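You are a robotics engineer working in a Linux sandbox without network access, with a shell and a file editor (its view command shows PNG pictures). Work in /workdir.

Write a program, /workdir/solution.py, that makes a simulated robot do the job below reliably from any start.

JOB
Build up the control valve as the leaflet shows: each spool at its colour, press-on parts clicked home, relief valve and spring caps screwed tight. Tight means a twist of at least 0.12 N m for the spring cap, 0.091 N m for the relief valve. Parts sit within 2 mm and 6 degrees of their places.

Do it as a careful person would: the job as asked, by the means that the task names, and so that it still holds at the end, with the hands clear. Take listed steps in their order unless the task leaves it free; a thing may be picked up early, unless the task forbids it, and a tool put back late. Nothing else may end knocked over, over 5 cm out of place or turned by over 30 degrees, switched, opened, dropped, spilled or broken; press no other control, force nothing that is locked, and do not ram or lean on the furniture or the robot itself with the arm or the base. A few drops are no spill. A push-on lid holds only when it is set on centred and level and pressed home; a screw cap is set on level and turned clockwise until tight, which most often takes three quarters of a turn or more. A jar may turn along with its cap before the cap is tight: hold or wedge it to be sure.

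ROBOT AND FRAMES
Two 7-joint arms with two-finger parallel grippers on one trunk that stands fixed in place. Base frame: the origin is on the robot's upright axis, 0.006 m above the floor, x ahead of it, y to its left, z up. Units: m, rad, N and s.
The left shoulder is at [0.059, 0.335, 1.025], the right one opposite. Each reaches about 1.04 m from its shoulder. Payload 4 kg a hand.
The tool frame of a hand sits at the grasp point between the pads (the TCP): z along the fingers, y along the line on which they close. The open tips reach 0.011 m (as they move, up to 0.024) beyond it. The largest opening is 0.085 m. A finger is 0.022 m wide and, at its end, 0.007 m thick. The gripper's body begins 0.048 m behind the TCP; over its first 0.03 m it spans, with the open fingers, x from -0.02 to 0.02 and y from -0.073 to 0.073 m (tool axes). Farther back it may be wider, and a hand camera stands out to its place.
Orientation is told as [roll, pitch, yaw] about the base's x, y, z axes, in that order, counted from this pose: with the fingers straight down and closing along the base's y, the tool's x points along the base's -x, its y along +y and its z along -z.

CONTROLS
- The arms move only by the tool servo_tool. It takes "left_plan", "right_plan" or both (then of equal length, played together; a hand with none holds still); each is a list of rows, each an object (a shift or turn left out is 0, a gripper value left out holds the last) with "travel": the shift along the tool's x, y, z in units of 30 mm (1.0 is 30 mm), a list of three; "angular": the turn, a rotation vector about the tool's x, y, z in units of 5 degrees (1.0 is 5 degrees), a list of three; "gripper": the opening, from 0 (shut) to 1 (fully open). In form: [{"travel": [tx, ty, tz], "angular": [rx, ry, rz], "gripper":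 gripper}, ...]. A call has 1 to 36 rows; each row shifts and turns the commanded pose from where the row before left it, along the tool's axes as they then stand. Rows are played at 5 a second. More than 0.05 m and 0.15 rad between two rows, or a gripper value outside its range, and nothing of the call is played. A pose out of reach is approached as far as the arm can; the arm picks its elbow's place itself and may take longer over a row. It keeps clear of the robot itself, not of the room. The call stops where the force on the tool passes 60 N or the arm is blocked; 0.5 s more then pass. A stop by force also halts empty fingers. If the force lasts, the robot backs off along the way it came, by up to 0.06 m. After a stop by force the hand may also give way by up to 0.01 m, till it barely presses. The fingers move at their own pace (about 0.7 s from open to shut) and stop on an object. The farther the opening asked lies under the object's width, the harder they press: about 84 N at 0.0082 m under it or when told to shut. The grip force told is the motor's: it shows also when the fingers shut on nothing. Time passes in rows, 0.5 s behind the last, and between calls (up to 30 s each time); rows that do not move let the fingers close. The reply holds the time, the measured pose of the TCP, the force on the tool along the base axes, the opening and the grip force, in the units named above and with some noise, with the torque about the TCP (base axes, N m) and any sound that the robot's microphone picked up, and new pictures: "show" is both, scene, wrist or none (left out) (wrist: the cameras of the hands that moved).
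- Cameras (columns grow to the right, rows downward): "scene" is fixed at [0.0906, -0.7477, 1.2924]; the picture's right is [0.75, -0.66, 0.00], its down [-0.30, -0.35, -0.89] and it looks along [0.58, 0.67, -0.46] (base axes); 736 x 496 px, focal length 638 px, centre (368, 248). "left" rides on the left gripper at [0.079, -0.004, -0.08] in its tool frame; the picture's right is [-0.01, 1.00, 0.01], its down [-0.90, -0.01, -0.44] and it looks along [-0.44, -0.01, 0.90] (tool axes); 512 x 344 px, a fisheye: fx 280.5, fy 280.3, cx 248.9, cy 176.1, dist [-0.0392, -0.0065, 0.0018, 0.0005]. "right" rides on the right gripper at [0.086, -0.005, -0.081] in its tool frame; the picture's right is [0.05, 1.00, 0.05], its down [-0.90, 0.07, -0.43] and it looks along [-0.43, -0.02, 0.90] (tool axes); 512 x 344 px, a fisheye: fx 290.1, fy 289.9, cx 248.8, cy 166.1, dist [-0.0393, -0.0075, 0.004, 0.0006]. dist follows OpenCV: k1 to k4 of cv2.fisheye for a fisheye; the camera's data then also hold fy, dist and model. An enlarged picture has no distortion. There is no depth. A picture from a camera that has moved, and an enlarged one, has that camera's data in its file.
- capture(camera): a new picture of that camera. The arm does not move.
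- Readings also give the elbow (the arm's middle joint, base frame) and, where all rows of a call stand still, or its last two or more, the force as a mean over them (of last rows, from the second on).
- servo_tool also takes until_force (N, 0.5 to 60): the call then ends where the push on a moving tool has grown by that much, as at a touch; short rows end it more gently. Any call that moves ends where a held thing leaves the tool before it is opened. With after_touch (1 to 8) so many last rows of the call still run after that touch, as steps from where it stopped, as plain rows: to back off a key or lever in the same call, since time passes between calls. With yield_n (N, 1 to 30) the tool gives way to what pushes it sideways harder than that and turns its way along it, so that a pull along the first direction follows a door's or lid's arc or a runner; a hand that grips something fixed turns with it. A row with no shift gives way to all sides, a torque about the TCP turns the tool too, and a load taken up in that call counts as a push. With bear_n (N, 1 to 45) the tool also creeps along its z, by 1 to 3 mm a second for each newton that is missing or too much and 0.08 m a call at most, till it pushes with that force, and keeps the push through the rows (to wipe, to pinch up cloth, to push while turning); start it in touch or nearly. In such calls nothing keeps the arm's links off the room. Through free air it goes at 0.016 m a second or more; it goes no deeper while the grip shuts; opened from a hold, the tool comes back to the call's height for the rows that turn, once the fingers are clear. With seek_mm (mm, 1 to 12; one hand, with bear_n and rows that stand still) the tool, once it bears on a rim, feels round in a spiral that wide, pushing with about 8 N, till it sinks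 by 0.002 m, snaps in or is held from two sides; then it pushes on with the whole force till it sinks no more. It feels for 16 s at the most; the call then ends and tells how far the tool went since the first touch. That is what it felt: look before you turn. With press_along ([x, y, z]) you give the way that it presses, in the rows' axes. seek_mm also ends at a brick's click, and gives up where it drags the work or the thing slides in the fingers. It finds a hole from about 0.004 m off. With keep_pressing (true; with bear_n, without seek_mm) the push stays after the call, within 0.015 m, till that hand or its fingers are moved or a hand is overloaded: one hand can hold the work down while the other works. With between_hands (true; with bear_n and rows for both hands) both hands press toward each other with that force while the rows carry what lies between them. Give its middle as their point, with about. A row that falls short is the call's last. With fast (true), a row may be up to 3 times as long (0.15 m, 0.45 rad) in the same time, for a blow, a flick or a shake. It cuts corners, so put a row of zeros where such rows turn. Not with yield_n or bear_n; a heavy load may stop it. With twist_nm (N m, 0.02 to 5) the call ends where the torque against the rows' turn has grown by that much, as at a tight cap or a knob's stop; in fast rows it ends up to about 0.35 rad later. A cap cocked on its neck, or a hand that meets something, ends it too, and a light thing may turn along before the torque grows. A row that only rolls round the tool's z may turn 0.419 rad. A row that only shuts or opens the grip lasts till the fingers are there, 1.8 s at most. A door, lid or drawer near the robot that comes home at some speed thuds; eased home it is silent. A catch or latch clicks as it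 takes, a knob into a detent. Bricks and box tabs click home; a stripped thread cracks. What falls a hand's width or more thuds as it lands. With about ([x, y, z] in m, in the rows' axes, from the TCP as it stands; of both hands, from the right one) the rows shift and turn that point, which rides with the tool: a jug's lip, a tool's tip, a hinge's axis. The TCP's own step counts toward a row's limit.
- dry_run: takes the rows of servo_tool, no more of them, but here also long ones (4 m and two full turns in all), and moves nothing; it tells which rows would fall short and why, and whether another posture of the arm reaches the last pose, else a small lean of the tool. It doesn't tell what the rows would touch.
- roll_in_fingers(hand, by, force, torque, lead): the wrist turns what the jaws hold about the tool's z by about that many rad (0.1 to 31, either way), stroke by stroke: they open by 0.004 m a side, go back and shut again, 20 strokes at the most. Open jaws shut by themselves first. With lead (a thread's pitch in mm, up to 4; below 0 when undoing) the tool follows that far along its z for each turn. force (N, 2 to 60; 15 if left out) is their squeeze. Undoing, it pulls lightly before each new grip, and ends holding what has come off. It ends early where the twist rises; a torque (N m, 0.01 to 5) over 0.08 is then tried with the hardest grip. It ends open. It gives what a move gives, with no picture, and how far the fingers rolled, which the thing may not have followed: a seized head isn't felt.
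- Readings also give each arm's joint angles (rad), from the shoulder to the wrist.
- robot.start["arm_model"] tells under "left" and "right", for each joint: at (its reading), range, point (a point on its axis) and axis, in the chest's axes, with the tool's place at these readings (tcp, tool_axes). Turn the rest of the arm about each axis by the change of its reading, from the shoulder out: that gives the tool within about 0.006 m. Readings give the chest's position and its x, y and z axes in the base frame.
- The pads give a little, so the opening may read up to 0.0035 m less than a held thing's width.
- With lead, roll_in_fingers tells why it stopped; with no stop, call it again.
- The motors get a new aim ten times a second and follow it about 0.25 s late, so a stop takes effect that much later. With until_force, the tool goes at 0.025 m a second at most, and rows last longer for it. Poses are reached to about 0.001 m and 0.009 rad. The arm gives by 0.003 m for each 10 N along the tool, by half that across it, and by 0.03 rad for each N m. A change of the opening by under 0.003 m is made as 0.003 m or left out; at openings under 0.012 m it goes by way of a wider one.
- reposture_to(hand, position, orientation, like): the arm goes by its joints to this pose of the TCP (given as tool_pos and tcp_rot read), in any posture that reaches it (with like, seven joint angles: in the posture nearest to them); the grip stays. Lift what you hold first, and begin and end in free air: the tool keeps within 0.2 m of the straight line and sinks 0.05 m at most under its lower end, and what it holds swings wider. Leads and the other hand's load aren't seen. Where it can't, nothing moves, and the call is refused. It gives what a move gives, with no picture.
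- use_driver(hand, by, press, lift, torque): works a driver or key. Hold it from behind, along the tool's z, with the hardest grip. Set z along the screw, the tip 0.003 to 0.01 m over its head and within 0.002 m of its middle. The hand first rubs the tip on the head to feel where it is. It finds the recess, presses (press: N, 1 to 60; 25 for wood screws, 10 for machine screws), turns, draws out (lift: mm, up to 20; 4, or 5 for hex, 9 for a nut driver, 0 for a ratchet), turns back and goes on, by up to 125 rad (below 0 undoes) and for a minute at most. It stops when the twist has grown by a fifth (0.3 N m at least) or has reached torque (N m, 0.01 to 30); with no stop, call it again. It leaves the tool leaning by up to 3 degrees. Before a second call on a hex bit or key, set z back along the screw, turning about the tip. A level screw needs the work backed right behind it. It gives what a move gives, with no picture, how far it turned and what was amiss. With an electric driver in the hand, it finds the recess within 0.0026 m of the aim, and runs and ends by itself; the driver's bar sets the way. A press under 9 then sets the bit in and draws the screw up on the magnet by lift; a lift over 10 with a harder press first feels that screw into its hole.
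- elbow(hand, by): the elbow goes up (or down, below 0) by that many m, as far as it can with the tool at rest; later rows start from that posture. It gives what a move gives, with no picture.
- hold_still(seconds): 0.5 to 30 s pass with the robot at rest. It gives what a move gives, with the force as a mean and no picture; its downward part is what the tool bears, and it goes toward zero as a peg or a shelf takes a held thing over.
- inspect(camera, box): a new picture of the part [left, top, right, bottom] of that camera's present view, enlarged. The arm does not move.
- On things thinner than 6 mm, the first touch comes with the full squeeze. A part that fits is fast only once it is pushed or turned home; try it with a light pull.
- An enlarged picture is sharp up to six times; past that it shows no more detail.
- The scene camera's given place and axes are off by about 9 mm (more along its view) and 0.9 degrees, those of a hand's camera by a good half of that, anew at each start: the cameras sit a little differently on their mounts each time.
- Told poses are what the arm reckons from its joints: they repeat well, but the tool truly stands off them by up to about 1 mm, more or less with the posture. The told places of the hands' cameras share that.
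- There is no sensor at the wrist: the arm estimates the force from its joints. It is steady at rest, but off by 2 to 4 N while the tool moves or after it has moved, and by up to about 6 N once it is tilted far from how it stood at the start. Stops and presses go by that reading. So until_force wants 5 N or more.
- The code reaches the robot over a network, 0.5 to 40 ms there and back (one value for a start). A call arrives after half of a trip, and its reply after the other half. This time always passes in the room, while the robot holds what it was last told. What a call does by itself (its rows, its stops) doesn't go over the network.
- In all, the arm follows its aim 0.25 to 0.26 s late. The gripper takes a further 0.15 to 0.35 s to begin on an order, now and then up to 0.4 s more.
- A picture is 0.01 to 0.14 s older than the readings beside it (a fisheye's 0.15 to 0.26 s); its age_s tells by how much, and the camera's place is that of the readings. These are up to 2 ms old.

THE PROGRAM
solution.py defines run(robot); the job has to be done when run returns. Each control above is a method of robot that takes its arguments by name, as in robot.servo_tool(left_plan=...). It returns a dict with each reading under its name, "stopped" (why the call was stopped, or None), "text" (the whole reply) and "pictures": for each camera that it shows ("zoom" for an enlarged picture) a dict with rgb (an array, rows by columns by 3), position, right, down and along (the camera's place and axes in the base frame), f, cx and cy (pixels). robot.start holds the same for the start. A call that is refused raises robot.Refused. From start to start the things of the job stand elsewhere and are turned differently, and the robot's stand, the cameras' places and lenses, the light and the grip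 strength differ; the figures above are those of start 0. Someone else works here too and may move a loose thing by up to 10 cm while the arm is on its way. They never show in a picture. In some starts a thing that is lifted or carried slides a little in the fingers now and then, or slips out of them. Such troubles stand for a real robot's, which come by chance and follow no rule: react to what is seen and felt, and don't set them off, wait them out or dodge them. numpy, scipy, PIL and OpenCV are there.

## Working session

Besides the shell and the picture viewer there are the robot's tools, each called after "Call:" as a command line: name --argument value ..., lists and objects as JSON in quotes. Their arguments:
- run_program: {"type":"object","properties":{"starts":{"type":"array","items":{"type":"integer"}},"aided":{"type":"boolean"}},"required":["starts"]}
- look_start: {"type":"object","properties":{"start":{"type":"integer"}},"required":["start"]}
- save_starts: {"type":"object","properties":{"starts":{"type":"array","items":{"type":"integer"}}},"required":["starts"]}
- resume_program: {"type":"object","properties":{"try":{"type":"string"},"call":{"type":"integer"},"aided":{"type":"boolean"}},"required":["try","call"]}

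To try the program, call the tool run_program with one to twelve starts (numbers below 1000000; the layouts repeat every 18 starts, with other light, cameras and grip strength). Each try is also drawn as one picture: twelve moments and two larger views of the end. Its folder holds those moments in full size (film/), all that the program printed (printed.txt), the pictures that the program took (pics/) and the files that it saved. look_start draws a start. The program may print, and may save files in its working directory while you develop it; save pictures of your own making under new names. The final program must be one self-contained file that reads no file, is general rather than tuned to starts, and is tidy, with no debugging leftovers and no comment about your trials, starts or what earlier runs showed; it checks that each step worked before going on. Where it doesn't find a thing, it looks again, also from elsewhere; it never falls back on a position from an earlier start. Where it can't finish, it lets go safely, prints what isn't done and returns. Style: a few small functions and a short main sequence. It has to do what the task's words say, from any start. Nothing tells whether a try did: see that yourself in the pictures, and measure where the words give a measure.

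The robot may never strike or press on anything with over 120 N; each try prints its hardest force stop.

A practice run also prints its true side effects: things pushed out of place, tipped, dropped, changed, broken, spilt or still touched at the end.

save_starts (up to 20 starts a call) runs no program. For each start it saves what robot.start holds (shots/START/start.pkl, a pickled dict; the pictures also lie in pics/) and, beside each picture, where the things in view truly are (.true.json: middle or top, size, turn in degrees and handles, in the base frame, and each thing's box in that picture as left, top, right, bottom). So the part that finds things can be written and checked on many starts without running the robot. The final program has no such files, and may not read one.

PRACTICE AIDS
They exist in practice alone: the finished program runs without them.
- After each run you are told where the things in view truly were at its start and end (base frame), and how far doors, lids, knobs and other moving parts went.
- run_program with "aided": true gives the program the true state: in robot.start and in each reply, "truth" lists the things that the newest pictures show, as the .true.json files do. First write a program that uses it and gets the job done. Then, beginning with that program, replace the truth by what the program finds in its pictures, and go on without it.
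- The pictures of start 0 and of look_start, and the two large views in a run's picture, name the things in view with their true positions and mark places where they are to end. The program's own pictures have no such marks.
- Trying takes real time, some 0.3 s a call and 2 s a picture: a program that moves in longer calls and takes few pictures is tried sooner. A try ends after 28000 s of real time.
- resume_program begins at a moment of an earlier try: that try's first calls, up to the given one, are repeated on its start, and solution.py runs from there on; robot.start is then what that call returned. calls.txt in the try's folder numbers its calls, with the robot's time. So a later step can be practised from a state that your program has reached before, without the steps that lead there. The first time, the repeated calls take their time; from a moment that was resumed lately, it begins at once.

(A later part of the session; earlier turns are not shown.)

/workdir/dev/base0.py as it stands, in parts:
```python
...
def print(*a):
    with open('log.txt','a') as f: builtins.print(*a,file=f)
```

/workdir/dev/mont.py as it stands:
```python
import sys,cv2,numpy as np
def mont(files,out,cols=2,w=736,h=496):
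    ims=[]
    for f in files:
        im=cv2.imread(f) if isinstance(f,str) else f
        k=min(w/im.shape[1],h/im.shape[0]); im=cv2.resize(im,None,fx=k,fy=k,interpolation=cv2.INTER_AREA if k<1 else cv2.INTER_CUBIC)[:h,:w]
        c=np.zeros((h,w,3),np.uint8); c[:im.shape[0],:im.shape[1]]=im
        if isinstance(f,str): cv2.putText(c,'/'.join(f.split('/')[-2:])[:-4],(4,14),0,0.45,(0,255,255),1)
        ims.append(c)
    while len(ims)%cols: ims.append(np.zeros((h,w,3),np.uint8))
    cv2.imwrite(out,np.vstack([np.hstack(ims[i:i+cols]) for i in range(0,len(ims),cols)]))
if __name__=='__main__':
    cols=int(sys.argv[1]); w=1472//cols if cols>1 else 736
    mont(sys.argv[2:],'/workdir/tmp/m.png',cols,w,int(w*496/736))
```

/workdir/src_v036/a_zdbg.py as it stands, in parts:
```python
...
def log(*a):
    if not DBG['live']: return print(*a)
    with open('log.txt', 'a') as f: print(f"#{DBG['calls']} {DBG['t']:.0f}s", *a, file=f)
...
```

```bash
cd /workdir && cat src/f_bench.py src/g_plan.py src/h_seat.py src/i_look.py
```

```text
# ---------------------------------------------------------------- the bench

MAP_X, MAP_Y = np.arange(0.1, 1.15, CELL), np.arange(-0.75, 0.75, CELL)
RACK = np.array([(-100, 100), (-22, 22), (0, 69)])
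SLOTS = np.outer([-1.5, -0.5, 0.5, 1.5], [49.85, 0, 0])


def cells(points):
    return (points[..., :2] - [MAP_X[0], MAP_Y[0]]) / CELL


class Ground:
    """A map of heights."""

    def __init__(self, heights, solids=()):
        tops = np.zeros((len(MAP_X), len(MAP_Y)), np.float32)
        for solid in sorted(solids, key=lambda solid: solid[:, 2].max()):
            cv2.fillConvexPoly(tops, cv2.convexHull(np.int32(cells(solid)[:, ::-1] * 16)), solid[:, 2].max(), shift=4)
        self.heights = np.maximum(tops, np.float32(heights))

    def under(self, points):
        i, j = np.moveaxis(np.int64(cells(points) + 0.5), -1, 0)
        return self.heights[i.clip(0, len(MAP_X) - 1), j.clip(0, len(MAP_Y) - 1)]

    def clearance(self, points):
        return np.min(points[..., 2] - self.under(points))

    def widened(self, margin):
        size = 2 * round(margin / CELL) + 1
        return Ground(cv2.dilate(self.heights, cv2.getStructuringElement(cv2.MORPH_ELLIPSE, (size, size))))

    def hides(self, points, eye):
        rays = points + (eye - points) * np.linspace(0.005, 0.5, 30)[:, None, None]
        return np.any(rays[..., 2] < self.under(rays) - 0.002, 0)


def share(views, tint, z, solids=()):
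    """For each cell of the map at that height: in what share of the pictures it has this tint; NaN if in none."""
    grid, seen, tinted = level_grid(MAP_X, MAP_Y, z), 0, 0
    for view in views:
        free = view.free & ~ndimage.binary_dilation(view.cover(solids), iterations=2)
        state = view.within(free * (1 + np.uint8(view.tints[tint])), grid)
        seen, tinted = seen + (state > 0), tinted + (state > 1)
    return tinted / np.where(seen, seen, np.nan)


def find_rack(light, table, mm):
    """The rack, by its top in a map of what is light."""
    fits = []
    for yaw in np.radians(np.arange(0, 180, 2)):
        outline = Body(np.zeros(3), yaw, mm).at(corners(RACK))[:, 1::-1] / CELL + 70
        inside = np.float32(filled((141, 141), [outline]))
        rim = cv2.dilate(inside, None, iterations=4) - inside
        inside -= cv2.erode(inside, None, iterations=5)
        _, score, _, (j, i) = cv2.minMaxLoc(cv2.filter2D(light, -1, inside / inside.sum() - 1.2 * rim / rim.sum()))
        fits.append((score, yaw, MAP_X[i], MAP_Y[j]))
    score, yaw, x, y = max(fits)
    log('rack', np.array([score, yaw, x, y]))  #DBG
    if score < 0.25:
        raise Trouble("the rack does not show")
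    return Body(np.array([x, y, table]), yaw, mm)


def racked(views, slot, mm, ground):
    """The spool or relief valve that stands in this slot, or None."""
    spool, as_spool = fit_edges(views, Part(SPOOL, slot + 70.2 * mm * UP, UP, mm), ground)
    valve, as_valve = fit_edges(views, Part(RELIEF, slot + 74 * mm * UP, UP, mm), ground)
    spool.colour = paint_at(views, np.vstack([spool.ring(97.8, 8.5), spool.ring(95, 9.5)]))
    log('slot', spool.colour, round(as_spool, 2), round(as_valve, 2), (spool.middle - slot)[:2], (valve.middle - slot)[:2])  #DBG
    likeness, part = (as_spool, spool) if spool.colour and as_spool > as_valve else (as_valve, valve)
    return replace(part, likeness=0.3 + likeness) if likeness > 0.31 else None


def hull(mask):
    return filled(mask.shape, [np.argwhere(mask)[:, ::-1]])


def furniture(covered):
    """Heights of the large things: the leaflet leans back from its foot, the others stand upright."""
    heights = np.zeros(covered.shape)
    for _, mask in blobs(covered, 250, np.inf):
        mask = hull(mask)
        depth = ndimage.maximum_filter1d(np.cumsum(mask, 0), 41, axis=1) * CELL
        heights = np.maximum(heights, mask * (np.minimum(2.3 * depth, 0.27) if mask.sum() > 4000 else 0.27))
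    return heights


def matches(seats, parts):
    """For each seat, the likeliest part that suits it and is not yet taken, or None."""
    found = []
    for seat in seats:
        suited = [part for part in parts if seat.suits(part) and part not in found]
        found.append(max(suited, key=lambda part: part.likeness, default=None))
    return found


class Bench:
    """What is known of the bench: the fixed things, the loose parts and the parts already fitted."""

    def __init__(self, body):
        self.body, self.mm = body, body.mm
        self.table = body.origin[2] - 105 * body.mm
        self.loose, self.fitted = [], []

    def chart(self, views, seats):
        """Maps it all anew from pictures taken from high above, looking for the parts for these seats."""
        wood = share(views, "wood", self.table) > 0.5
        self.top = ndimage.binary_erosion(hull(max((mask for _, mask in blobs(wood, 500, np.inf)), key=np.sum)), iterations=2)
        light = np.nan_to_num(share(views, "light", self.table + RACK[2, 1] * self.mm), nan=1)
        rack = find_rack(np.float32(np.where(self.top, light, 1)), self.table, self.mm)
        self.blocks = self.body.solids() + [rack.at(corners(RACK))]
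        self.fixed = Ground(self.table, self.blocks)
        self.loose = list(filter(None, (racked(views, slot, self.mm, self.fixed) for slot in rack.at(SLOTS))))
        for limit in (0.25, 0.45, 0.7):
            self.search(views, seats, self.covered(views, limit), self.table)
        fitted = [solid for part in self.fitted for solid in part.solids()]
        for kind, z in itertools.product(self.missing(seats), np.unique(self.fixed.heights)[1:]):
            tinted = ndimage.binary_opening(share(views, kind.tint, z + 0.005, fitted) > 0.7)
            self.search(views, seats, tinted & (self.fixed.heights == z), z)
        self.scenery = Ground(self.table + furniture(self.covered(views, 0.25)), self.blocks)

    def missing(self, seats):
        return {seat.kind for seat, part in zip(seats, matches(seats, self.loose)) if not part}

    def search(self, views, seats, mask, z):
        """Looks for the missing parts in the patches of this map, resting at that height."""
        kinds = self.missing(seats)
        for (j, i), _ in blobs(mask, 20, 2000):
            part = identify(views, np.array([MAP_X[round(i)], MAP_Y[round(j)], z]), self.mm, self.fixed, kinds)
            if part and all(np.linalg.norm(part.middle - other.middle) > 0.012 for other in self.loose + self.fitted):
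                self.loose.append(part)
        self.loose = list(filter(None, matches(seats, self.loose)))

    def covered(self, views, limit):
        """Where something not yet known covers the bench top."""
        known = self.blocks + [solid for part in self.loose + self.fitted for solid in part.solids()]
        mask = self.top & (share(views, "wood", self.table + 0.005, known) < limit)
        mask = ndimage.binary_opening(ndimage.binary_fill_holes(ndimage.binary_closing(mask)), iterations=2)
        for _, large in blobs(mask, 4000, np.inf):
            mask |= np.maximum.accumulate(large)
        return mask

    def ground(self, without=()):
        """The heights of everything but these parts."""
        parts = [part for part in self.loose + self.fitted if part not in without]
        return Ground(self.scenery.heights, [solid for part in parts for solid in part.solids()])

    def rise(self, part):
        """How far the part has to be lifted to be free of the rack or body that it stands in."""
        return max(0.015, self.fixed.under(part.middle) - part.along(0)[2] + 0.02)

    def free_spots(self, without):
        """The roomiest spot in each of several parts of the bench top."""
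        room = ndimage.distance_transform_edt(self.top & (self.ground(without).heights < self.table + 0.002)) * CELL
        grid = level_grid(MAP_X, MAP_Y, self.table)
        for x, y in ((0.46, -0.08), (0.46, 0.08), (0.55, -0.25), (0.55, 0.25), (0.66, -0.42), (0.66, 0.42)):
            merit = np.minimum(room, 0.1) - 3 * np.linalg.norm(grid - [x, y, self.table], axis=-1) ** 2 - (room < 0.04)
            yield grid.reshape(-1, 3)[np.argmax(merit)]


# ---------------------------------------------------------------- choosing grasps and ways

RELAY = 3.0     # the cost of setting a part down and taking it anew


@dataclass(frozen=True, eq=False)
class Hold:
    """How a part sits in the fingers: its middle and axis in the tool's axes."""
    middle: np.ndarray
    axis: np.ndarray
    lean: float
    width: float
    cost: float

    def place(self, part, square, skewed):
        """Where the TCP goes if the hand is turned about its fingertips from the axes `square` to `skewed`."""
        return part.middle - square @ self.middle + 0.02 * (square - skewed)[:, 2]


@dataclass
class Grasp:
    """A way for a hand to take a part where it is, or to leave it there from `fall` above."""
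    part: Part
    hand: Hand
    hold: Hold
    yaw: float
    tilt: float
    skew: float
    opening: float
    fall: float
    cost: float

    def pose(self, lift=0.0):
        angles = tilted(self.yaw + self.skew, self.tilt)
        place = self.hold.place(self.part, attitude(tilted(self.yaw, self.tilt)), attitude(angles))
        return self.hand.pose(place + (self.fall + lift) * UP, angles)


def holds_across(kind, mm, axis, lean):
    """Holds across the part's nearer end: with the pads centred, and shifted so that their corners clear the bench."""
    (low, high), length, radius = np.array(kind.grip) * mm, kind.length * mm, kind.radius * mm
    way, (sine, _, cosine) = 1 if axis[2] < 0.01 else -1, abs(axis)

    def width_from(height):
        return 2 * mm * kind.radius_at((length / 2 + way * (np.arange(height, high, 0.0005) - length / 2)) / mm).max()

    width = width_from((low + high) / 2)
    outward = np.array([np.copysign(cosine, way * axis[0]), 0, sine])
    centred = min(0.008, (high - low) / 2) * sine + PAD * cosine
    if sine < 0.2:
        shifted = centred + np.array([-0.007, -0.005, 0.005, 0.007])
    else:
        shifted = np.clip([radius - 0.0025, radius - 0.0055], 0.004, centred)
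    for beyond in {centred, *shifted}:
        spare = 2 * PAD * cosine - beyond
        corner = min(low, high - 0.005 - (spare * sine / cosine if spare > 0 else -spare * cosine / sine))
        if width_from(corner + max(spare - 0.7 * radius, 0) * sine / cosine - 0.0015) < width + 0.002:
            middle = outward * (PAD * cosine - beyond) + way * axis * (length / 2 - corner - PAD * sine)
            yield Hold(middle + tip_length(width) * UP, axis, lean, width, 200 * abs(centred - beyond))


@functools.cache
def holds(kind, mm):
    """Holds at every lean: across the part, and for turning it, end to end or on a plug's flange."""
    length, radius, found = kind.length * mm, kind.radius * mm, []
    for lean in np.radians(np.arange(-175, 181, 5)):
        axis = np.array([np.sin(lean), 0, -np.cos(lean)])
        found += holds_across(kind, mm, axis, lean)
        if kind is PLUG:
            middle = (tip_length(2 * radius) - 0.003) * UP + 2.2 * mm * axis
            found += [Hold(middle + [x, 0, 0], axis, lean, 2 * radius, 2 + 100 * abs(x)) for x in np.arange(-3, 4) * 0.002]
        elif kind not in (SPOOL, RELIEF):
            middle = (tip_length(length) - radius / 3) * UP
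            found += [Hold(middle + [x, 0, 0], np.array([0, side, 0]), lean, length, 2 + 100 * abs(x))
                      for side in (-1, 1) for x in (-0.007, 0, 0.007)]
    return found


def margins(ground):
    return [ground.widened(margin) for margin in (0.002, 0.006, 0.014)]


def better(grasp, known):
    rival = known.get((grasp.hand, grasp.hold))
    return grasp.cost < (rival.cost if rival else np.inf)


def grasps(hands, part, grounds, floor, rise, easy_tilt=0.6, skew=0.0):
    """For each hand and hold, the best grasp at which the hand has room and can rise straight up."""
    best = {}
    count = 24 if abs(part.axis[2]) > 0.9 else 4
    for yaw in np.arctan2(part.axis[1], part.axis[0]) + np.arange(count) * TURN / count:
        ahead, aside = heading(yaw) @ part.axis, heading(yaw + np.pi / 2) @ part.axis
        pitch = np.arctan2(ahead, part.axis[2] + abs(aside))
        for hold in holds(part.kind, part.mm):
            tilt = wrap(hold.lean + pitch)
            if abs(aside - hold.axis[1]) > 0.02 or not -0.9 < tilt < 1.15:
                continue
            axes = attitude(tilted(yaw + skew, tilt))
            place = hold.place(part, attitude(tilted(yaw, tilt)) if skew else axes, axes)
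            fall = max(0, floor + 0.0015 - place[2] - np.min(hand_points(hold.width) @ axes[2]))
            for slack, cost in ((0.016, 0), (0.008, 0.7)):
                opening = min(hold.width + slack + 0.016 * abs(skew), OPEN)
                points = place + fall * UP + hand_points(opening) @ axes.T
                tight, snug, roomy = (ground.clearance(points) - 0.001 for ground in grounds)
                if tight < 0 or fall > 0.007:
                    continue
                cost += hold.cost + (tilt / easy_tilt) ** 2 + 2.5 * (snug < 0) + 0.6 * (roomy < 0) + 400 * fall
                for hand in hands:
                    effort = (hand.strain(place + rise * UP, axes) + hand.strain(place, axes)) / 2
                    effort += 0.05 * abs(yaw % TURN - hand.aim[1][0]) + 2 * hand.setbacks
                    grasp = Grasp(part, hand, hold, yaw, tilt, skew, opening, fall, cost + effort)
                    if better(grasp, best) and (roomy > 0 or all(
                            grounds[0].clearance(points + grasp.pose(lift)[0] - place) > 0 for lift in (0.06, 0.09, 0.12))):
                        best[hand, hold] = grasp
                if roomy >= 0:
                    break
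    return best


def cheapest(sources, goals):
    """The cost and the two grasps of the best move from one of these sources to one of these goals."""
    pairs = [(take.cost + goal[key].cost, take, goal[key]) for source, goal in itertools.product(sources, goals)
             for key, take in source.items() if key in goal and not take.fall]
    return min(pairs, key=lambda pair: pair[0], default=(np.inf, None, None))


def takes(bench, hands, part, skew=0.0):
    """The grasps that take the part where it is; at a skew, the closing fingers turn it square."""
    return grasps(hands, part, margins(bench.ground([part])), bench.table, bench.rise(part), skew=skew)


def rests(bench, hands, part):
    """The grasps at free spots of the bench, for each way in which the part could rest there."""
    grounds = margins(bench.ground([part]))
    axes = [UP] * (part.kind not in (SPOOL, RELIEF)) + list(CIRCLE[::5]) * int(part.axis[2] < 0.9)
    return [grasps(hands, part.resting(spot, axis), grounds, bench.table, 0.03)
            for spot in bench.free_spots([part]) for axis in axes]


def next_move(bench, hands, parts, seat):
    """How to take which of these parts and where to leave it: in its seat, or at a rest on the way there."""
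    leaves = grasps(hands, seat.part(bench.body, seat.rest), margins(bench.ground(seat.stack(bench))), 0, seat.rise(bench), 0.35)
    sources = [takes(bench, hands, part) for part in parts]
    move = cheapest(sources, [leaves])
    if move[0] > RELAY + 0.5:
        for relay in rests(bench, hands, min(parts, key=lambda part: part.axis[2])) * 3:
            to_go = RELAY + cheapest([relay], [leaves])[0]
            for key, grasp in relay.items():
                grasp = replace(grasp, cost=grasp.cost + to_go)
                if better(grasp, leaves):
                    leaves[key] = grasp
        move = cheapest(sources, [leaves])
    if move[0] == np.inf:
        raise Trouble("no hand can take it there")
    log('MOVE', parts[0].kind.name, move[1].hand.side, f'cost {move[0]:.1f} lean {np.degrees(move[1].hold.lean):.0f} hc {move[1].hold.cost:.1f}', *[f'| {g.part.middle.round(3)} ax {g.part.axis.round(1)} yaw {g.yaw % TURN:.2f} tilt {np.degrees(g.tilt):.0f} c {g.cost:.1f} fall {g.fall*1000:.0f} open {(g.opening-g.hold.width)*1000:.0f}' for g in move[1:]])  #DBG
    return move[1:]


def vantage(bench, grasp):
    """A pose above the grasp, raised or turned as far as it takes for the camera to see the part."""
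    hand, part, ground = grasp.hand, grasp.part, bench.ground([grasp.part])
    tight, choices = bench.ground().widened(0.002), [(2.0, grasp.pose(0.07))]
    for lift, turn in itertools.product((0.07, 0.13, 0.2), (0, -0.8, 0.8, -1.6, 1.6, -2.4, 2.4)):
        place, angles = hand.pose(grasp.pose()[0] + lift * UP, tilted(grasp.yaw + turn, np.clip(grasp.tilt, -0.36, 0.36)))
        axes = attitude(angles)
        if hand.strain(place, axes) < np.inf and tight.clearance(place + hand_points(grasp.opening) @ axes.T) > 0.005:
            hidden = ground.hides(part.ring(part.kind.grip[0], part.kind.radius), place + axes @ hand.camera_place).mean()
            aside = abs((part.middle - place) @ axes[:, 1])
            choices.append((hidden + min(20 * aside, 0.6) + lift + 0.1 * abs(turn), (place, angles)))
    return min(choices, key=lambda choice: choice[0])[1]


def free_yaws(hand, place, width, ground):
    """The longest run of yaws through which the upright hand can turn at this place."""
    yaws = hand.easy_yaw(place) + np.linspace(-2.4, 2.4, 49)
    runs, _ = ndimage.label([hand.strain(place, axes) < np.inf and ground.clearance(place + hand_points(width) @ axes.T) > 0
                             for axes in map(attitude, map(tilted, yaws))])
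    return yaws[runs == np.argmax(np.bincount(runs, minlength=2)[1:]) + 1]


def clear_way(hand, goal, points, ground):
    """The lowest way on which these points of the tool keep well clear: up and across, then down to the goal."""
    def raised(pose, level):
        return np.maximum(pose[0], [-1, -1, level]), pose[1]

    roomy, gap = ground.widened(0.014), 0.022 if hand.load else 0.012
    for level in np.arange(min(hand.aim[0][2], goal[0][2]), 1.25, 0.01):
        start, end = raised(hand.aim, level), raised(goal, level)
        up = hand.line(hand.aim, start, 0.025)
        if all(roomy.clearance(place + points @ attitude(angles).T) > gap
               for place, angles in up[-1:] + hand.line(start, end, 0.01, 0.07)):
            return up + up[-1:] + hand.line(start, end), hand.line(end, goal, 0.025)
    raise Trouble("there is no clear way")


# ---------------------------------------------------------------- the leaflet

@dataclass
class Seat:
    """A part's place on the body: the heights of its foot where it is let go and is home, and of the top there then."""
    kind: Kind
    where: np.ndarray
    rest: float
    home: float
    top: float
    clicks: bool = False
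    twist: float = 0.0
    colour: str = ""
    turned: float = 0.0     # how far its part has been screwed in

    def __str__(self):
        return f"{self.colour} {self.kind.name}".strip()

    def suits(self, part):
        return (part.kind, part.colour) == (self.kind, self.colour)

    def part(self, body, foot):
        return Part(self.kind, body.at(self.where + (foot + self.kind.length / 2) * UP), UP, body.mm, self.colour)

    def stack(self, bench):
        """The parts already fitted at the same place."""
        return [part for part in bench.fitted if np.linalg.norm((part.middle - bench.body.at(self.where))[:2]) < 0.01]

    def rise(self, bench):
        """How far above its rest the part has to come in from."""
        return bench.ground().under(bench.body.at(self.where)) - bench.body.at(self.rest * UP)[2] + 0.013


def leaflet(colours):
    """The seats in the leaflet's order; `colours` are those of the bores' marks."""
    bores, colours = BORES[::-1], colours[::-1]
    return [*(Seat(PLUG, port, -7, -8.2, 14.8, clicks=True) for port in PORTS[::-1]),
            Seat(RELIEF, RELIEF_PORT, -28.3, -33.6, 30.4, twist=0.091),
            Seat(TAMPER, RELIEF_PORT, 15.3, 14.1, 34.1, clicks=True),
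            *(Seat(SEAL, bore, 7, 0, 10, clicks=True) for bore in bores),
            *(Seat(SPOOL, bore, -81.8, -81.8, 50.2, colour=colour) for bore, colour in zip(bores, colours)),
            *(Seat(SPRING, bore, 16, 16, 50.2) for bore in bores),
            *(Seat(RETAINER, bore, 43.2, 42, 54.1, clicks=True) for bore in bores),
            *(Seat(CAP, bore, 5.7, 0.3, 61.7, twist=0.12) for bore in bores[[1, 0, 2]])]


# ---------------------------------------------------------------- looking round

def overlook(hand, x, y):
    """A wide picture of the bench from high above this point."""
    eye = np.array([x, y, 1.19])
    angles = tilted(hand.easy_yaw(eye), 0.3)
    hand.go(eye - attitude(angles) @ hand.camera_place, angles, width=OPEN)
    return hand.picture(eye - 0.45 * UP, 0.3)


def find_body(hand):
    for x, y in ((0.6, 0), (0.62, -0.12), (0.55, 0.08), (0.7, -0.05), (0.48, -0.05), (0.55, -0.25)):
        body = spot_body([overlook(hand, x, y)])
        if body:
            return body
    raise Trouble("the valve body does not show")


def calibrate(hand, body):
    """Measures the body and the camera's mount from five sides and by a touch; returns the marks' colours."""
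    middle, views = body.at([-20, 29, 0]), []
    for spin, aside, height in ((2.2, 0, 0.08), (1.1, -0.08, 0.18), (0, 0, 0.08), (-1.1, 0.08, 0.18), (-2.2, 0, 0.12)):
        yaw = hand.easy_yaw(middle) - hand.sign * spin
        hand.go(middle + 0.04 * heading(yaw) + aside * heading(yaw - hand.sign * np.pi / 2) + height * UP, tilted(yaw))
        views.append(hand.picture(middle, 0.13))
    for doubt in (15, 6, 3):
        body, hand.mount = adjust(views, body, doubt)
    spot = min(body.at([[-30, 29, 0], [-28, 126, 0]]), key=lambda spot: np.linalg.norm(spot - hand.shoulder))
    hand.go(spot + 0.09 * UP, tilted(body.yaw - hand.sign * np.pi / 2), width=0)
    hand.go(spot + 0.045 * UP)
    touched, top = hand.lower(spot), hand.place[2] - tip_length(0)
    hand.go(spot + 0.2 * UP, width=OPEN)
    if not touched:
        raise Trouble("the valve body is not where it seemed to be")
    hand.body, hand.mount = adjust(views, body, 3, top)
    patches = hand.body.at(MARKS[:, None] + 4 * CIRCLE - [7, 0, 0])
    hues = hsv(np.median([view.colours(patches) for view in views], (0, 2)))[0]
    return [("red", "yellow", "blue")[rank] for rank in np.argsort(np.argsort((hues + 60) % 360))]


def measure_valve(hands):
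    """The body as both hands find it, and the colours of its marks."""
    for attempt in reversed(range(3)):
        try:
            body = find_body(hands[0])
            for hand in hands:
                colours = calibrate(hand, body)
                hand.go(*hand.parking)
                body = hand.body
            log('colours', colours)  #DBG
            other = hands[0].body
            return Body((body.origin + other.origin) / 2, (body.yaw + other.yaw) / 2, (body.mm + other.mm) / 2), colours
        except Trouble:
            log('TROUBLE in calibration', sys.exc_info()[1])  #DBG
            for hand in hands:
                hand.go(np.r_[hand.place[:2], 1.06], width=OPEN)
                hand.go(*hand.parking)
            if not attempt:
                raise
```

```bash
cd /workdir && ls runs | tail -30; cat dev/log.sh; grep -n "=====" runs/037_start103/log.txt | head -20; cat dev/sum2.py; cat dev/pics.py
```

```text
035_start88
036_start54
036_start55
036_start56
036_start58
036_start60
037_start100
037_start101
037_start102
037_start103
037_start104
037_start105
037_start106
037_start107
037_start108
037_start109
037_start110
037_start111
038_start101
038_start103
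038_start104
038_start108
038_start56
038_start60
039_start101
039_start103
039_start104
039_start108
039_start56
039_start60
#!/bin/bash
# log.sh RUN lo hi [width]
awk -v lo=$2 -v hi=$3 '{n=substr($1,2)+0; if(n>=lo&&n<=hi) print}' $1/log.txt | sed -e 's/stops so far: [0-9]*, the hardest at [0-9]* N//; s/stopped in row \([0-9]*\) ([a-z]* hand): /STOP\1 /; s/; the commanded pose.*//; s/the force on the tool changed by as much as was asked/force/; s/the [a-z]* tool went since the first touch/went/; s/  */ /g; s/\[ /[/g' | cut -c1-${4:-220}
12:#36 76s ===== port plug
64:#74 167s ===== port plug
86:#96 214s ===== relief valve
116:#148 342s ===== tamper cap
139:#170 385s ===== seal
161:#191 422s ===== seal
183:#212 462s ===== seal
315:#338 724s ===== red spool
331:#353 760s ===== yellow spool
345:#366 790s ===== blue spool
359:#379 819s ===== spring
374:#394 851s ===== spring
388:#407 876s ===== spring
402:#420 900s ===== retainer
514:#531 1163s ===== retainer
535:#551 1196s ===== retainer
559:#575 1255s ===== spring cap
632:#671 1488s ===== spring cap
688:#755 1684s ===== spring cap
import sys,re
for d in sys.argv[1:]:
    out=''; seat=''; k=0
    for l in open(d+'/log.txt'):
        m=re.match(r'#(\d+) (\d+)s (.*)',l)
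        if not m: continue
        n,t,x=m.groups()
        if x.startswith('====='): seat=x.split()[-1][:4]; k=0
        elif x.startswith('TROUBLE'): out+=f"\n  !!#{n} {x[8:]}: "
        elif x.startswith('set down'):
            v=float(x.split()[2])
            if not -3.5<v<2.5 or 'True' not in x: out+=f'{seat}#{n}:d{v}'+('' if 'True' in x else 'N')+' '
        elif x.startswith('felt'):
            v=float(x.split()[1])
            if abs(v)>0.75 or 'True' not in x: out+=f'{seat}#{n}:f{v}'+('c' if 'True' in x else '')+' '
        elif x.startswith('TIGHT'): out+='T'+x.split()[-1]+f'({tw}/{k}) '
        elif x.startswith('wring'): tw=x.split('twist ')[1].split()[0]; k+=1
        elif x.startswith('[seek 8'): out+=f'SEEK({seat}#{n}) '
        elif x.startswith('make room'): out+='ROOM '
        elif x.startswith('VERIFY'):
            v=[a for a in x.split()[1:] if not a.startswith('999')]
            bad=[(i,a) for i,a in enumerate(x.split()[1:]) if not a.startswith('999') and ('!' in a or abs(float(a))>1.2)]
            if v: out+=f'V{len(v)}{bad[:4] or ""} '
        elif x.startswith('NOTE'): out+=f'<#{n} '+x[5:60]+'> '
        elif 'HEARD' in x and re.search('crack|pop|thud',x): out+=f"HEARD#{n}:"+x.split('heard:')[1][:6]+' '
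        if 'passed its limit' in x and 'HEARD' not in x: out+=f'FORCE#{n} '
    print('##',d.split('/')[-1],out,f'END {t}s')
import sys,glob; sys.path.insert(0,'/workdir/dev')
from mont import mont
fs=[]
for a in sys.argv[1:]:
    if '_start' in a: d='/workdir/runs/'+a.split('/')[-1]+'/'
    elif a=='end': fs+=glob.glob(d+'s*_end.png')
    else:
        c=sorted(glob.glob(d+'[cs][0-9]*.png'),key=lambda f:abs(int(f.split('/')[-1][1:5])-int(a))); fs.append(c[0])
n=len(fs); cols=n if n<=3 else 3 if n<=6 else 4
mont(fs,'/workdir/tmp/m.png',cols,min(450,1300//cols),min(450,1300//cols))
```

```bash
cd /workdir && dev/log.sh runs/037_start103 170 262 230; cat tmp/t53.py
```

```text
#170 385s felt -0.4 clicked True
#170 385s ===== seal
#170 385s MOVE seal right cost 0.2 lean 0 hc 0.0 | [0.406 -0.14 0.745] ax [0. 0. 1.] yaw 4.71 tilt 0 c 0.1 fall 0 open 16 | [0.566 -0.177 0.861] ax [0. 0. 1.] yaw 4.97 tilt 0 c 0.1 fall 0 open 16
#171 390s elbow 0.032 right [0.33, 0.384, -0.225, 1.89, 0.11, 0.876, 0.963]
#173 392s identify [0.4063 -0.1396] 1 | seal 1 0.76 | seal 0 0.40
#173 392s seen [0.625 0.625 0. ] [0. 0. 1.] None
#173 392s MOVE seal right cost 0.2 lean 0 hc 0.0 | [0.407 -0.139 0.745] ax [0. 0. 1.] yaw 4.71 tilt 0 c 0.1 fall 0 open 16 | [0.566 -0.177 0.861] ax [0. 0. 1.] yaw 4.97 tilt 0 c 0.1 fall 0 open 16
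#175 397s [lower 0.7676] r p=[0.407 -0.14 0.7667] a=[4.714 0. -0.002] F=[-0.9 2.1 0. ] Tz=-0.08 w=0.04 gf=0.1
#176 399s [gripped 0.0244 off [1.0002 -0. -0.8892]] r p=[0.407 -0.14 0.767] a=[4.714 0.002 -0.002] F=[-0.9 2.1 1. ] Tz=-0.13 w=0.0205 gf=4.1
#177 399s gripped in hand [0.3754 -0.2493 0.0003] 0.3 w 0.0205 None [0.407 -0.139 0.7451]
#178 402s elbow 0.044 right [0.138, 0.651, -0.255, 1.389, 0.166, 1.129, 1.414]
#180 403s carried in hand [0.7002 -0.2026 -0.0036] 0.28 w 0.0205 None [0.566 -0.1775 0.8748]
#181 404s foot off [0.1487 0.4856 -13.5951]
#182 406s [lower 0.8742] r p=[0.567 -0.1777 0.8816] a=[4.971 -0.003 -0.005] F=[-3.2 0.7 -0.9] Tz=-0.04 w=0.0236 gf=24.6 STOP5 force
#182 406s set down -1.6 True
#184 410s elbow 0.044 right [0.145, 0.651, -0.257, 1.407, 0.176, 1.105, 1.4]
#186 413s [lower 0.8772] r p=[0.5663 -0.1773 0.8848] a=[4.971 0.001 -0.005] F=[-2. 0.5 1.3] Tz=0.15 w=0.0 gf=53.6 STOP5 force
#187 415s [press 15] r p=[0.5662 -0.1773 0.8845] a=[4.97 0.003 -0.011] F=[-1.5 -0.9 16.3] Tz=0.08 w=0.0 gf=70.3
#188 417s [press 25] r p=[0.5662 -0.1773 0.8843] a=[4.971 0.005 -0.018] F=[-1.3 -0.4 25.3] Tz=0.11 w=0.0 gf=70.5
#189 419s [HEARD] heard: snap right ['right_plan', 'bear_n', 'press_along']
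#189 419s [press 35] r p=[0.5662 -0.1771 0.8831] a=[4.968 0.004 -0.024] F=[-4. -2.5 36.3] Tz=0.13 w=0.0 gf=70.6 heard: snap
#190 421s [press 5] r p=[0.5666 -0.1771 0.8834] a=[4.97 0.003 -0.002] F=[-0.8 -0.7 6. ] Tz=0.09 w=0.0 gf=71.0
#191 422s felt -0.1 clicked True
#191 422s ===== seal
#191 422s MOVE seal right cost 0.3 lean 0 hc 0.0 | [0.408 -0.436 0.745] ax [0. 0. 1.] yaw 3.67 tilt 0 c 0.2 fall 0 open 16 | [0.562 -0.117 0.861] ax [0. 0. 1.] yaw 4.45 tilt 0 c 0.1 fall 0 open 16
#192 428s elbow -0.003 right [-0.239, 0.367, 0.077, 2.026, -0.037, 0.754, 0.864]
#194 429s identify [0.408 -0.436] 1 | seal 1 0.77 | seal 0 0.40
#194 429s seen [0.5 0.875 0. ] [0. 0. 1.] None
#194 429s MOVE seal right cost 0.2 lean 0 hc 0.0 | [0.409 -0.435 0.745] ax [0. 0. 1.] yaw 3.67 tilt 0 c 0.2 fall 0 open 16 | [0.562 -0.117 0.861] ax [0. 0. 1.] yaw 3.67 tilt 0 c 0.0 fall 0 open 16
#196 435s [lower 0.7676] r p=[0.4082 -0.4348 0.7671] a=[3.667 0.004 0.003] F=[-0.9 0.6 2.2] Tz=0.04 w=0.04 gf=0.1
#197 436s [gripped 0.0244 off [0.0964 0. -0.4913]] r p=[0.4082 -0.4348 0.7673] a=[3.667 0.004 0.003] F=[-0.9 0.7 2.5] Tz=0.05 w=0.0205 gf=3.4
#198 436s gripped in hand [0.279 0.0173 -0.0001] 0.28 w 0.0205 None [0.4082 -0.4347 0.745 ]
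#199 441s elbow 0.006 right [0.401, 0.663, 0.005, 1.333, 0.0, 1.147, 0.127]
#201 443s carried in hand [0.2379 1.583 0.0043] 0.25 w 0.0205 None [0.5623 -0.1173 0.8753]
#202 444s foot off [-0.0375 -0.0107 -14.801 ]
#203 446s [lower 0.8746] r p=[0.5627 -0.1169 0.8814] a=[3.667 -0.003 -0.002] F=[-0.6 -1.8 1.1] Tz=0.01 w=0.0239 gf=27.0 STOP5 force
#203 446s set down -2.2 True
#205 450s elbow 0.006 right [0.396, 0.672, 0.0, 1.34, -0.002, 1.131, 0.129]
#207 453s [lower 0.8772] r p=[0.5628 -0.1168 0.8846] a=[3.667 0.002 0.001] F=[-0.9 0.3 2. ] Tz=0.15 w=0.0 gf=70.9 STOP5 force
#208 455s [press 15] r p=[0.5627 -0.117 0.8843] a=[3.669 0.005 -0.009] F=[-1.4 0.6 15.5] Tz=0.1 w=0.0 gf=71.0
#209 457s [press 25] r p=[0.5625 -0.1169 0.8841] a=[3.667 0.007 -0.016] F=[-2.7 -0.6 26.3] Tz=0.07 w=0.0 gf=70.6
#210 459s [HEARD] heard: snap right ['right_plan', 'bear_n', 'press_along']
#210 459s [press 35] r p=[0.5622 -0.117 0.8833] a=[3.666 0.008 -0.018] F=[-3.7 -1.3 38.2] Tz=0.09 w=0.0 gf=70.8 heard: snap
#211 461s [press 5] r p=[0.5626 -0.1168 0.8835] a=[3.667 0.003 -0.002] F=[-2.6 -0.3 6.6] Tz=0.2 w=0.0 gf=70.7
#212 462s felt 0.1 clicked True
#212 462s ===== seal
#212 462s MOVE seal left cost 0.3 lean 0 hc 0.0 | [0.707 0.356 0.745] ax [0. 0. 1.] yaw 2.09 tilt 0 c 0.2 fall 0 open 16 | [0.559 -0.057 0.861] ax [0. 0. 1.] yaw 1.83 tilt 0 c 0.2 fall 0 open 16
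#213 467s elbow 0.004 right [-0.717, 0.23, 0.03, 1.564, -0.007, 1.347, 2.288]
#215 472s elbow -0.060 left [-0.192, 1.028, -0.401, 0.918, 0.361, 1.253, 0.901]
#217 474s identify [0.707 0.3564] 1 | seal 1 0.77 | seal 0 0.39
#217 474s seen [1.375 -0.75 0. ] [0. 0. 1.] None
#217 474s MOVE seal left cost 0.3 lean 0 hc 0.0 | [0.708 0.356 0.745] ax [0. 0. 1.] yaw 2.09 tilt 0 c 0.1 fall 0 open 16 | [0.559 -0.057 0.861] ax [0. 0. 1.] yaw 2.09 tilt 0 c 0.1 fall 0 open 16
#219 479s [lower 0.7676] l p=[0.7074 0.3553 0.7673] a=[2.099 0.001 0.001] F=[2.7 -1. 0.5] Tz=0.25 w=0.04 gf=0.0
#220 481s [gripped 0.0244 off [0.2332 -0. -0.2891]] l p=[0.7081 0.355 0.7683] a=[2.093 -0.003 -0.001] F=[2. -1.6 0.5] Tz=0.22 w=0.0208 gf=2.6
#221 481s gripped in hand [0.7318 -1.0211 0.0022] 0.28 w 0.0208 None [0.7083 0.3547 0.7458]
#222 485s elbow -0.055 left [0.51, 0.897, -0.414, 0.862, 0.326, 1.433, 0.225]
#224 487s carried in hand [0.1083 0.0623 0.0001] 0.3 w 0.0245 None [0.5577 -0.0569 0.8764]
#225 488s foot off [0.3911 0.0303 -16.1782]
#226 490s [lower 0.8738] l p=[0.557 -0.0571 0.8846] a=[2.093 -0.001 -0.003] F=[1.6 -0.5 0.2] Tz=-0.05 w=0.0245 gf=28.0 STOP5 force
#226 490s set down 1.8 True
#228 493s elbow -0.059 left [0.503, 0.92, -0.403, 0.929, 0.326, 1.344, 0.218]
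#230 495s [lower 0.8763] l p=[0.5574 -0.0574 0.8928] a=[2.093 -0.002 -0.003] F=[1.7 -0.3 0.7] Tz=0.31 w=0.0 gf=71.0 STOP4 force
#231 498s [press 15] l p=[0.5555 -0.0562 0.891 ] a=[2.091 -0.007 -0.01 ] F=[-0.7 0.4 14.8] Tz=0.24 w=0.0 gf=71.4
#232 500s [press 25] l p=[0.5554 -0.0566 0.8906] a=[2.091 -0.011 -0.019] F=[0.9 -0.3 24.6] Tz=0.23 w=0.0 gf=70.5
#233 502s [press 35] l p=[0.5555 -0.0569 0.8903] a=[2.091 -0.016 -0.025] F=[-0.7 0.8 35.9] Tz=0.21 w=0.0 gf=71.1
#234 504s [press 45] l p=[0.5552 -0.0567 0.8902] a=[2.091 -0.018 -0.035] F=[-0.4 1.5 46.6] Tz=0.18 w=0.0 gf=70.7
#235 506s [press 5] l p=[0.556 -0.0574 0.8911] a=[2.091 -0.005 -0.005] F=[1.1 -0.7 5.5] Tz=0.19 w=0.0 gf=56.7
#236 507s felt 7.9 clicked False
#237 508s elbow -0.057 left [0.506, 0.92, -0.394, 0.918, 0.319, 1.351, 0.227]
#239 511s [lower 0.8763] l p=[0.5592 -0.0562 0.8914] a=[2.093 -0.001 -0.003] F=[0.9 0.4 -0.3] Tz=0.22 w=0.0 gf=71.3 STOP4 force
#240 513s [press 15] l p=[0.5588 -0.0559 0.8909] a=[2.094 -0.009 -0.008] F=[1.3 -0.1 15.4] Tz=0.22 w=0.0 gf=70.6
#241 515s [press 25] l p=[0.5585 -0.0557 0.8907] a=[2.095 -0.013 -0.016] F=[1.6 0.6 25.6] Tz=0.2 w=0.0 gf=70.5
#242 517s [press 35] l p=[0.5584 -0.0556 0.8906] a=[2.094 -0.015 -0.019] F=[0.1 1.7 36. ] Tz=0.17 w=0.0 gf=70.9
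#243 519s [press 45] l p=[0.5584 -0.0555 0.8905] a=[2.094 -0.019 -0.028] F=[0. 2.6 46.9] Tz=0.14 w=0.0 gf=70.4
#244 521s [press 5] l p=[0.5591 -0.056 0.8912] a=[2.093 -0.004 -0. ] F=[2.5 0.6 4.7] Tz=0.19 w=0.0 gf=71.2
#245 522s felt 8.2 clicked False
#246 523s elbow -0.056 left [0.506, 0.915, -0.387, 0.93, 0.311, 1.34, 0.227]
#248 526s [lower 0.8763] l p=[0.5577 -0.0571 0.8916] a=[2.093 0.003 0.004] F=[2.7 0. 1.7] Tz=0.25 w=0.0 gf=56.3 STOP4 force
#249 528s [press 15] l p=[0.5577 -0.0567 0.891 ] a=[2.094 -0.004 -0.008] F=[3.5 -0.7 15.4] Tz=0.26 w=0.0 gf=71.4
#250 530s [press 25] l p=[0.5574 -0.0565 0.8908] a=[2.096 -0.005 -0.014] F=[2.6 1.3 26.1] Tz=0.24 w=0.0 gf=70.6
#251 532s [press 35] l p=[0.5572 -0.0564 0.8907] a=[2.096 -0.008 -0.021] F=[2.3 1.1 35.6] Tz=0.23 w=0.0 gf=70.8
#252 534s [press 45] l p=[0.5568 -0.0562 0.8906] a=[2.096 -0.013 -0.029] F=[2.1 2.1 46.7] Tz=0.2 w=0.0 gf=70.9
#253 537s [press 5] l p=[0.5578 -0.057 0.8914] a=[2.092 0.002 0.001] F=[2.8 -1.7 4.7] Tz=0.2 w=0.0 gf=56.9
#254 537s felt 8.3 clicked False
#254 537s TROUBLE seal it is not home
#255 542s elbow -0.032 left [-0.984, 0.251, -0.325, 1.555, 0.086, 1.353, 2.19]
import re,glob,collections,numpy as np
np.set_printoptions(precision=1,suppress=True,linewidth=200)
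D=collections.defaultdict(list)
for f in sorted(glob.glob('runs/03[0-9]*/log.txt')):
    cur=None
    for l in open(f):
        m=re.match(r'#(\d+) (\d+)s (.*)',l)
        if not m: continue
        n,t,x=m.groups()
        if x.startswith('====='): kind=x[6:].replace('red ','').replace('blue ','').replace('yellow ',''); cur=dict(kind=kind,run=f[5:-8],zs=[],F=[],sd=None,snap=None)
        elif cur is None: continue
        elif x.startswith('set down'): cur['sd']=float(x.split()[2]); cur['n']=n; cur['zs']=[]; cur['xy']=last
        elif x.startswith(('[lower','[press')):
            p=np.array(re.search(r'p=\[(.*?)\]',x).group(1).split(),float); last=p
            if x.startswith('[lower'): cur['zs']=[]; cur['F']=[]
            if not x.startswith('[press 5]'):
                cur['zs'].append(p[2]); cur['F'].append(0 if x.startswith('[lower') else int(x[7:9]))
        elif x.startswith('felt') and cur['sd'] is not None:
            z=(np.array(cur['zs'])-cur['zs'][-1])*1000+float(x.split()[1]); D[cur['kind']].append((cur['sd'],z,cur['F'][-1],cur['run'],cur['n'])); cur=None
for k,v in D.items():
    if k in('spring cap','relief valve','spring','spool'): continue
    print(k,len(v),'set down',np.percentile([a[0] for a in v],[0,5,25,50,75,95,99,100]),'\n  touch',np.percentile([a[1][0] for a in v],[0,5,25,50,75,95,99,100]),'\n  after15',np.percentile([a[1][1] for a in v if len(a[1])>1],[0,5,25,50,75,95,99,100]),collections.Counter(a[2] for a in v))
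    for a in sorted(v,key=lambda a:-a[1][0])[:6]+sorted(v,key=lambda a:-a[0])[:5]: print('   ',a)
```

```bash
cd /workdir && python3 dev/pics.py 037_start103 221 224 198 201 180 177 && grep -h "carried in hand" runs/03[4-7]*/log.txt | awk '{print}' | wc -l; python3 - <<'E'
import re,glob
for f in sorted(glob.glob('/workdir/runs/03[0-7]*/log.txt')):
    k=None;o=[]
    for l in open(f):
        if '=====' in l: k=l.split('===== ')[1].strip()
        if k=='seal':
            if 'carried in hand' in l: o.append('| c'+l.split(' w ')[1].split()[0][3:])
            if '[lower' in l: w=l.split(' w=')[1].split()[0][3:]
            if 'set down' in l: o.append('w'+w+' d'+l.split()[4])
    print(f.split('/')[3],*o)
E
```

```text
438
030_start71
032_start59 | c203 w231 d-2.2 | c203 w231 d-2.2 | c203 w239 d-3.4
032_start62 | c216 w244 d-3.4 | c216 w248 d-2.1 | c221 w244 d-3.9
032_start71 | c212 w239 d-3.0 | c199 w248 d-2.0 | c216 w252 d-2.2
032_start72
032_start75 | c244 w244 d0.4 | c212 w241 d-2.6 | c231 w237 d-0.1
032_start81 | c231 w231 d-1.6 | c192 w224 d-2.4 | c224 w224 d-2.7
032_start85 | c216 w244 d-2.1 | c216 w244 d-2.6 | c216 w244 d-1.0
032_start86 | c191 w223 d-1.8 | c191 w223 d-3.0 | c191 w227 d-3.2
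032_start87 | c207 w241 d-2.6 | c241 w241 d-1.7 | c187 w235 d-3.8
032_start88
033_start59 | c195 w237 d-3.7 | c195 w231 d-2.1 | c237 w239 d-2.9
033_start62 | c212 w244 d-3.2 | c212 w244 d-3.6 | c239 w239 d-2.9
033_start71 | c204 w239 d-4.2 | c212 w248 d-1.9 | c195 w252 d-4.0
033_start72
033_start81
033_start88
034_start72
034_start75
034_start81
034_start88
035_start72 | c167 w219 d-2.3 | c167 w216 d-3.1 | c219 w219 d-0.2
035_start75 | c244 w244 d-3.3 | c241 w241 d-2.0 | c231 w237 d-2.0
035_start88 | c168 w224 d-1.8 | c192 w22 d-1.5 | c228 w228 d-2.1
036_start54 | c175 w22 d-2.4 | c217 w217 d-2.5 | c217 w22 d-2.3
036_start55 | c228 w232 d-2.8 | c196 w228 d-3.1 | c223 w228 d0.6
036_start56 | c188 w244 d-2.8 | c237 w239 d-1.3 | c244 w244 d2.2
036_start58 | c22 w256 d-2.5 | c22 w248 d-3.3 | c252 w252 d-2.4
036_start60 | c227 w227 d-0.9 | c173 w225 d-2.2 | c225 w225 d-1.0
037_start100 | c173 w224 d-3.0 | c192 w232 d-2.2 | c224 w228 d-2.2
037_start101 | c221 w253 d-2.8 | c216 w248 d-2.7 | c212 w253 d-3.8
037_start102 | c187 w229 d-2.9 | c177 w221 d-3.4 | c192 w229 d-2.6
037_start103 | c205 w236 d-1.6 | c205 w239 d-2.2 | c245 w245 d1.8
037_start104 | c184 w22 d-3.5 | c188 w224 d-3.4 | c22 w22 d-2.1
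037_start105 | c204 w24 d-3.5 | c204 w244 d-2.9 | c204 w236 d-2.8
037_start106 | c192 w224 d-2.2 | c184 w22 d-1.4 | c188 w188 d-3.2 | c224 w224 d-1.5
037_start107 | c215 w244 d-2.6 | c2 w248 d-2.4 | c248 w252 d-3.4
037_start108 | c166 w211 d-1.6 | c179 w218 d-2.9 | c221 w221 d1.3
037_start109 | c192 w227 d-1.6 | c231 w234 d-2.6 | c231 w231 d-2.2
037_start110 | c207 w245 d-2.5 | c207 w245 d-1.7 | c235 w241 d-2.9
037_start111 | c241 w244 d-2.6 | c241 w241 d-1.8 | c235 w235 d-2.6
```

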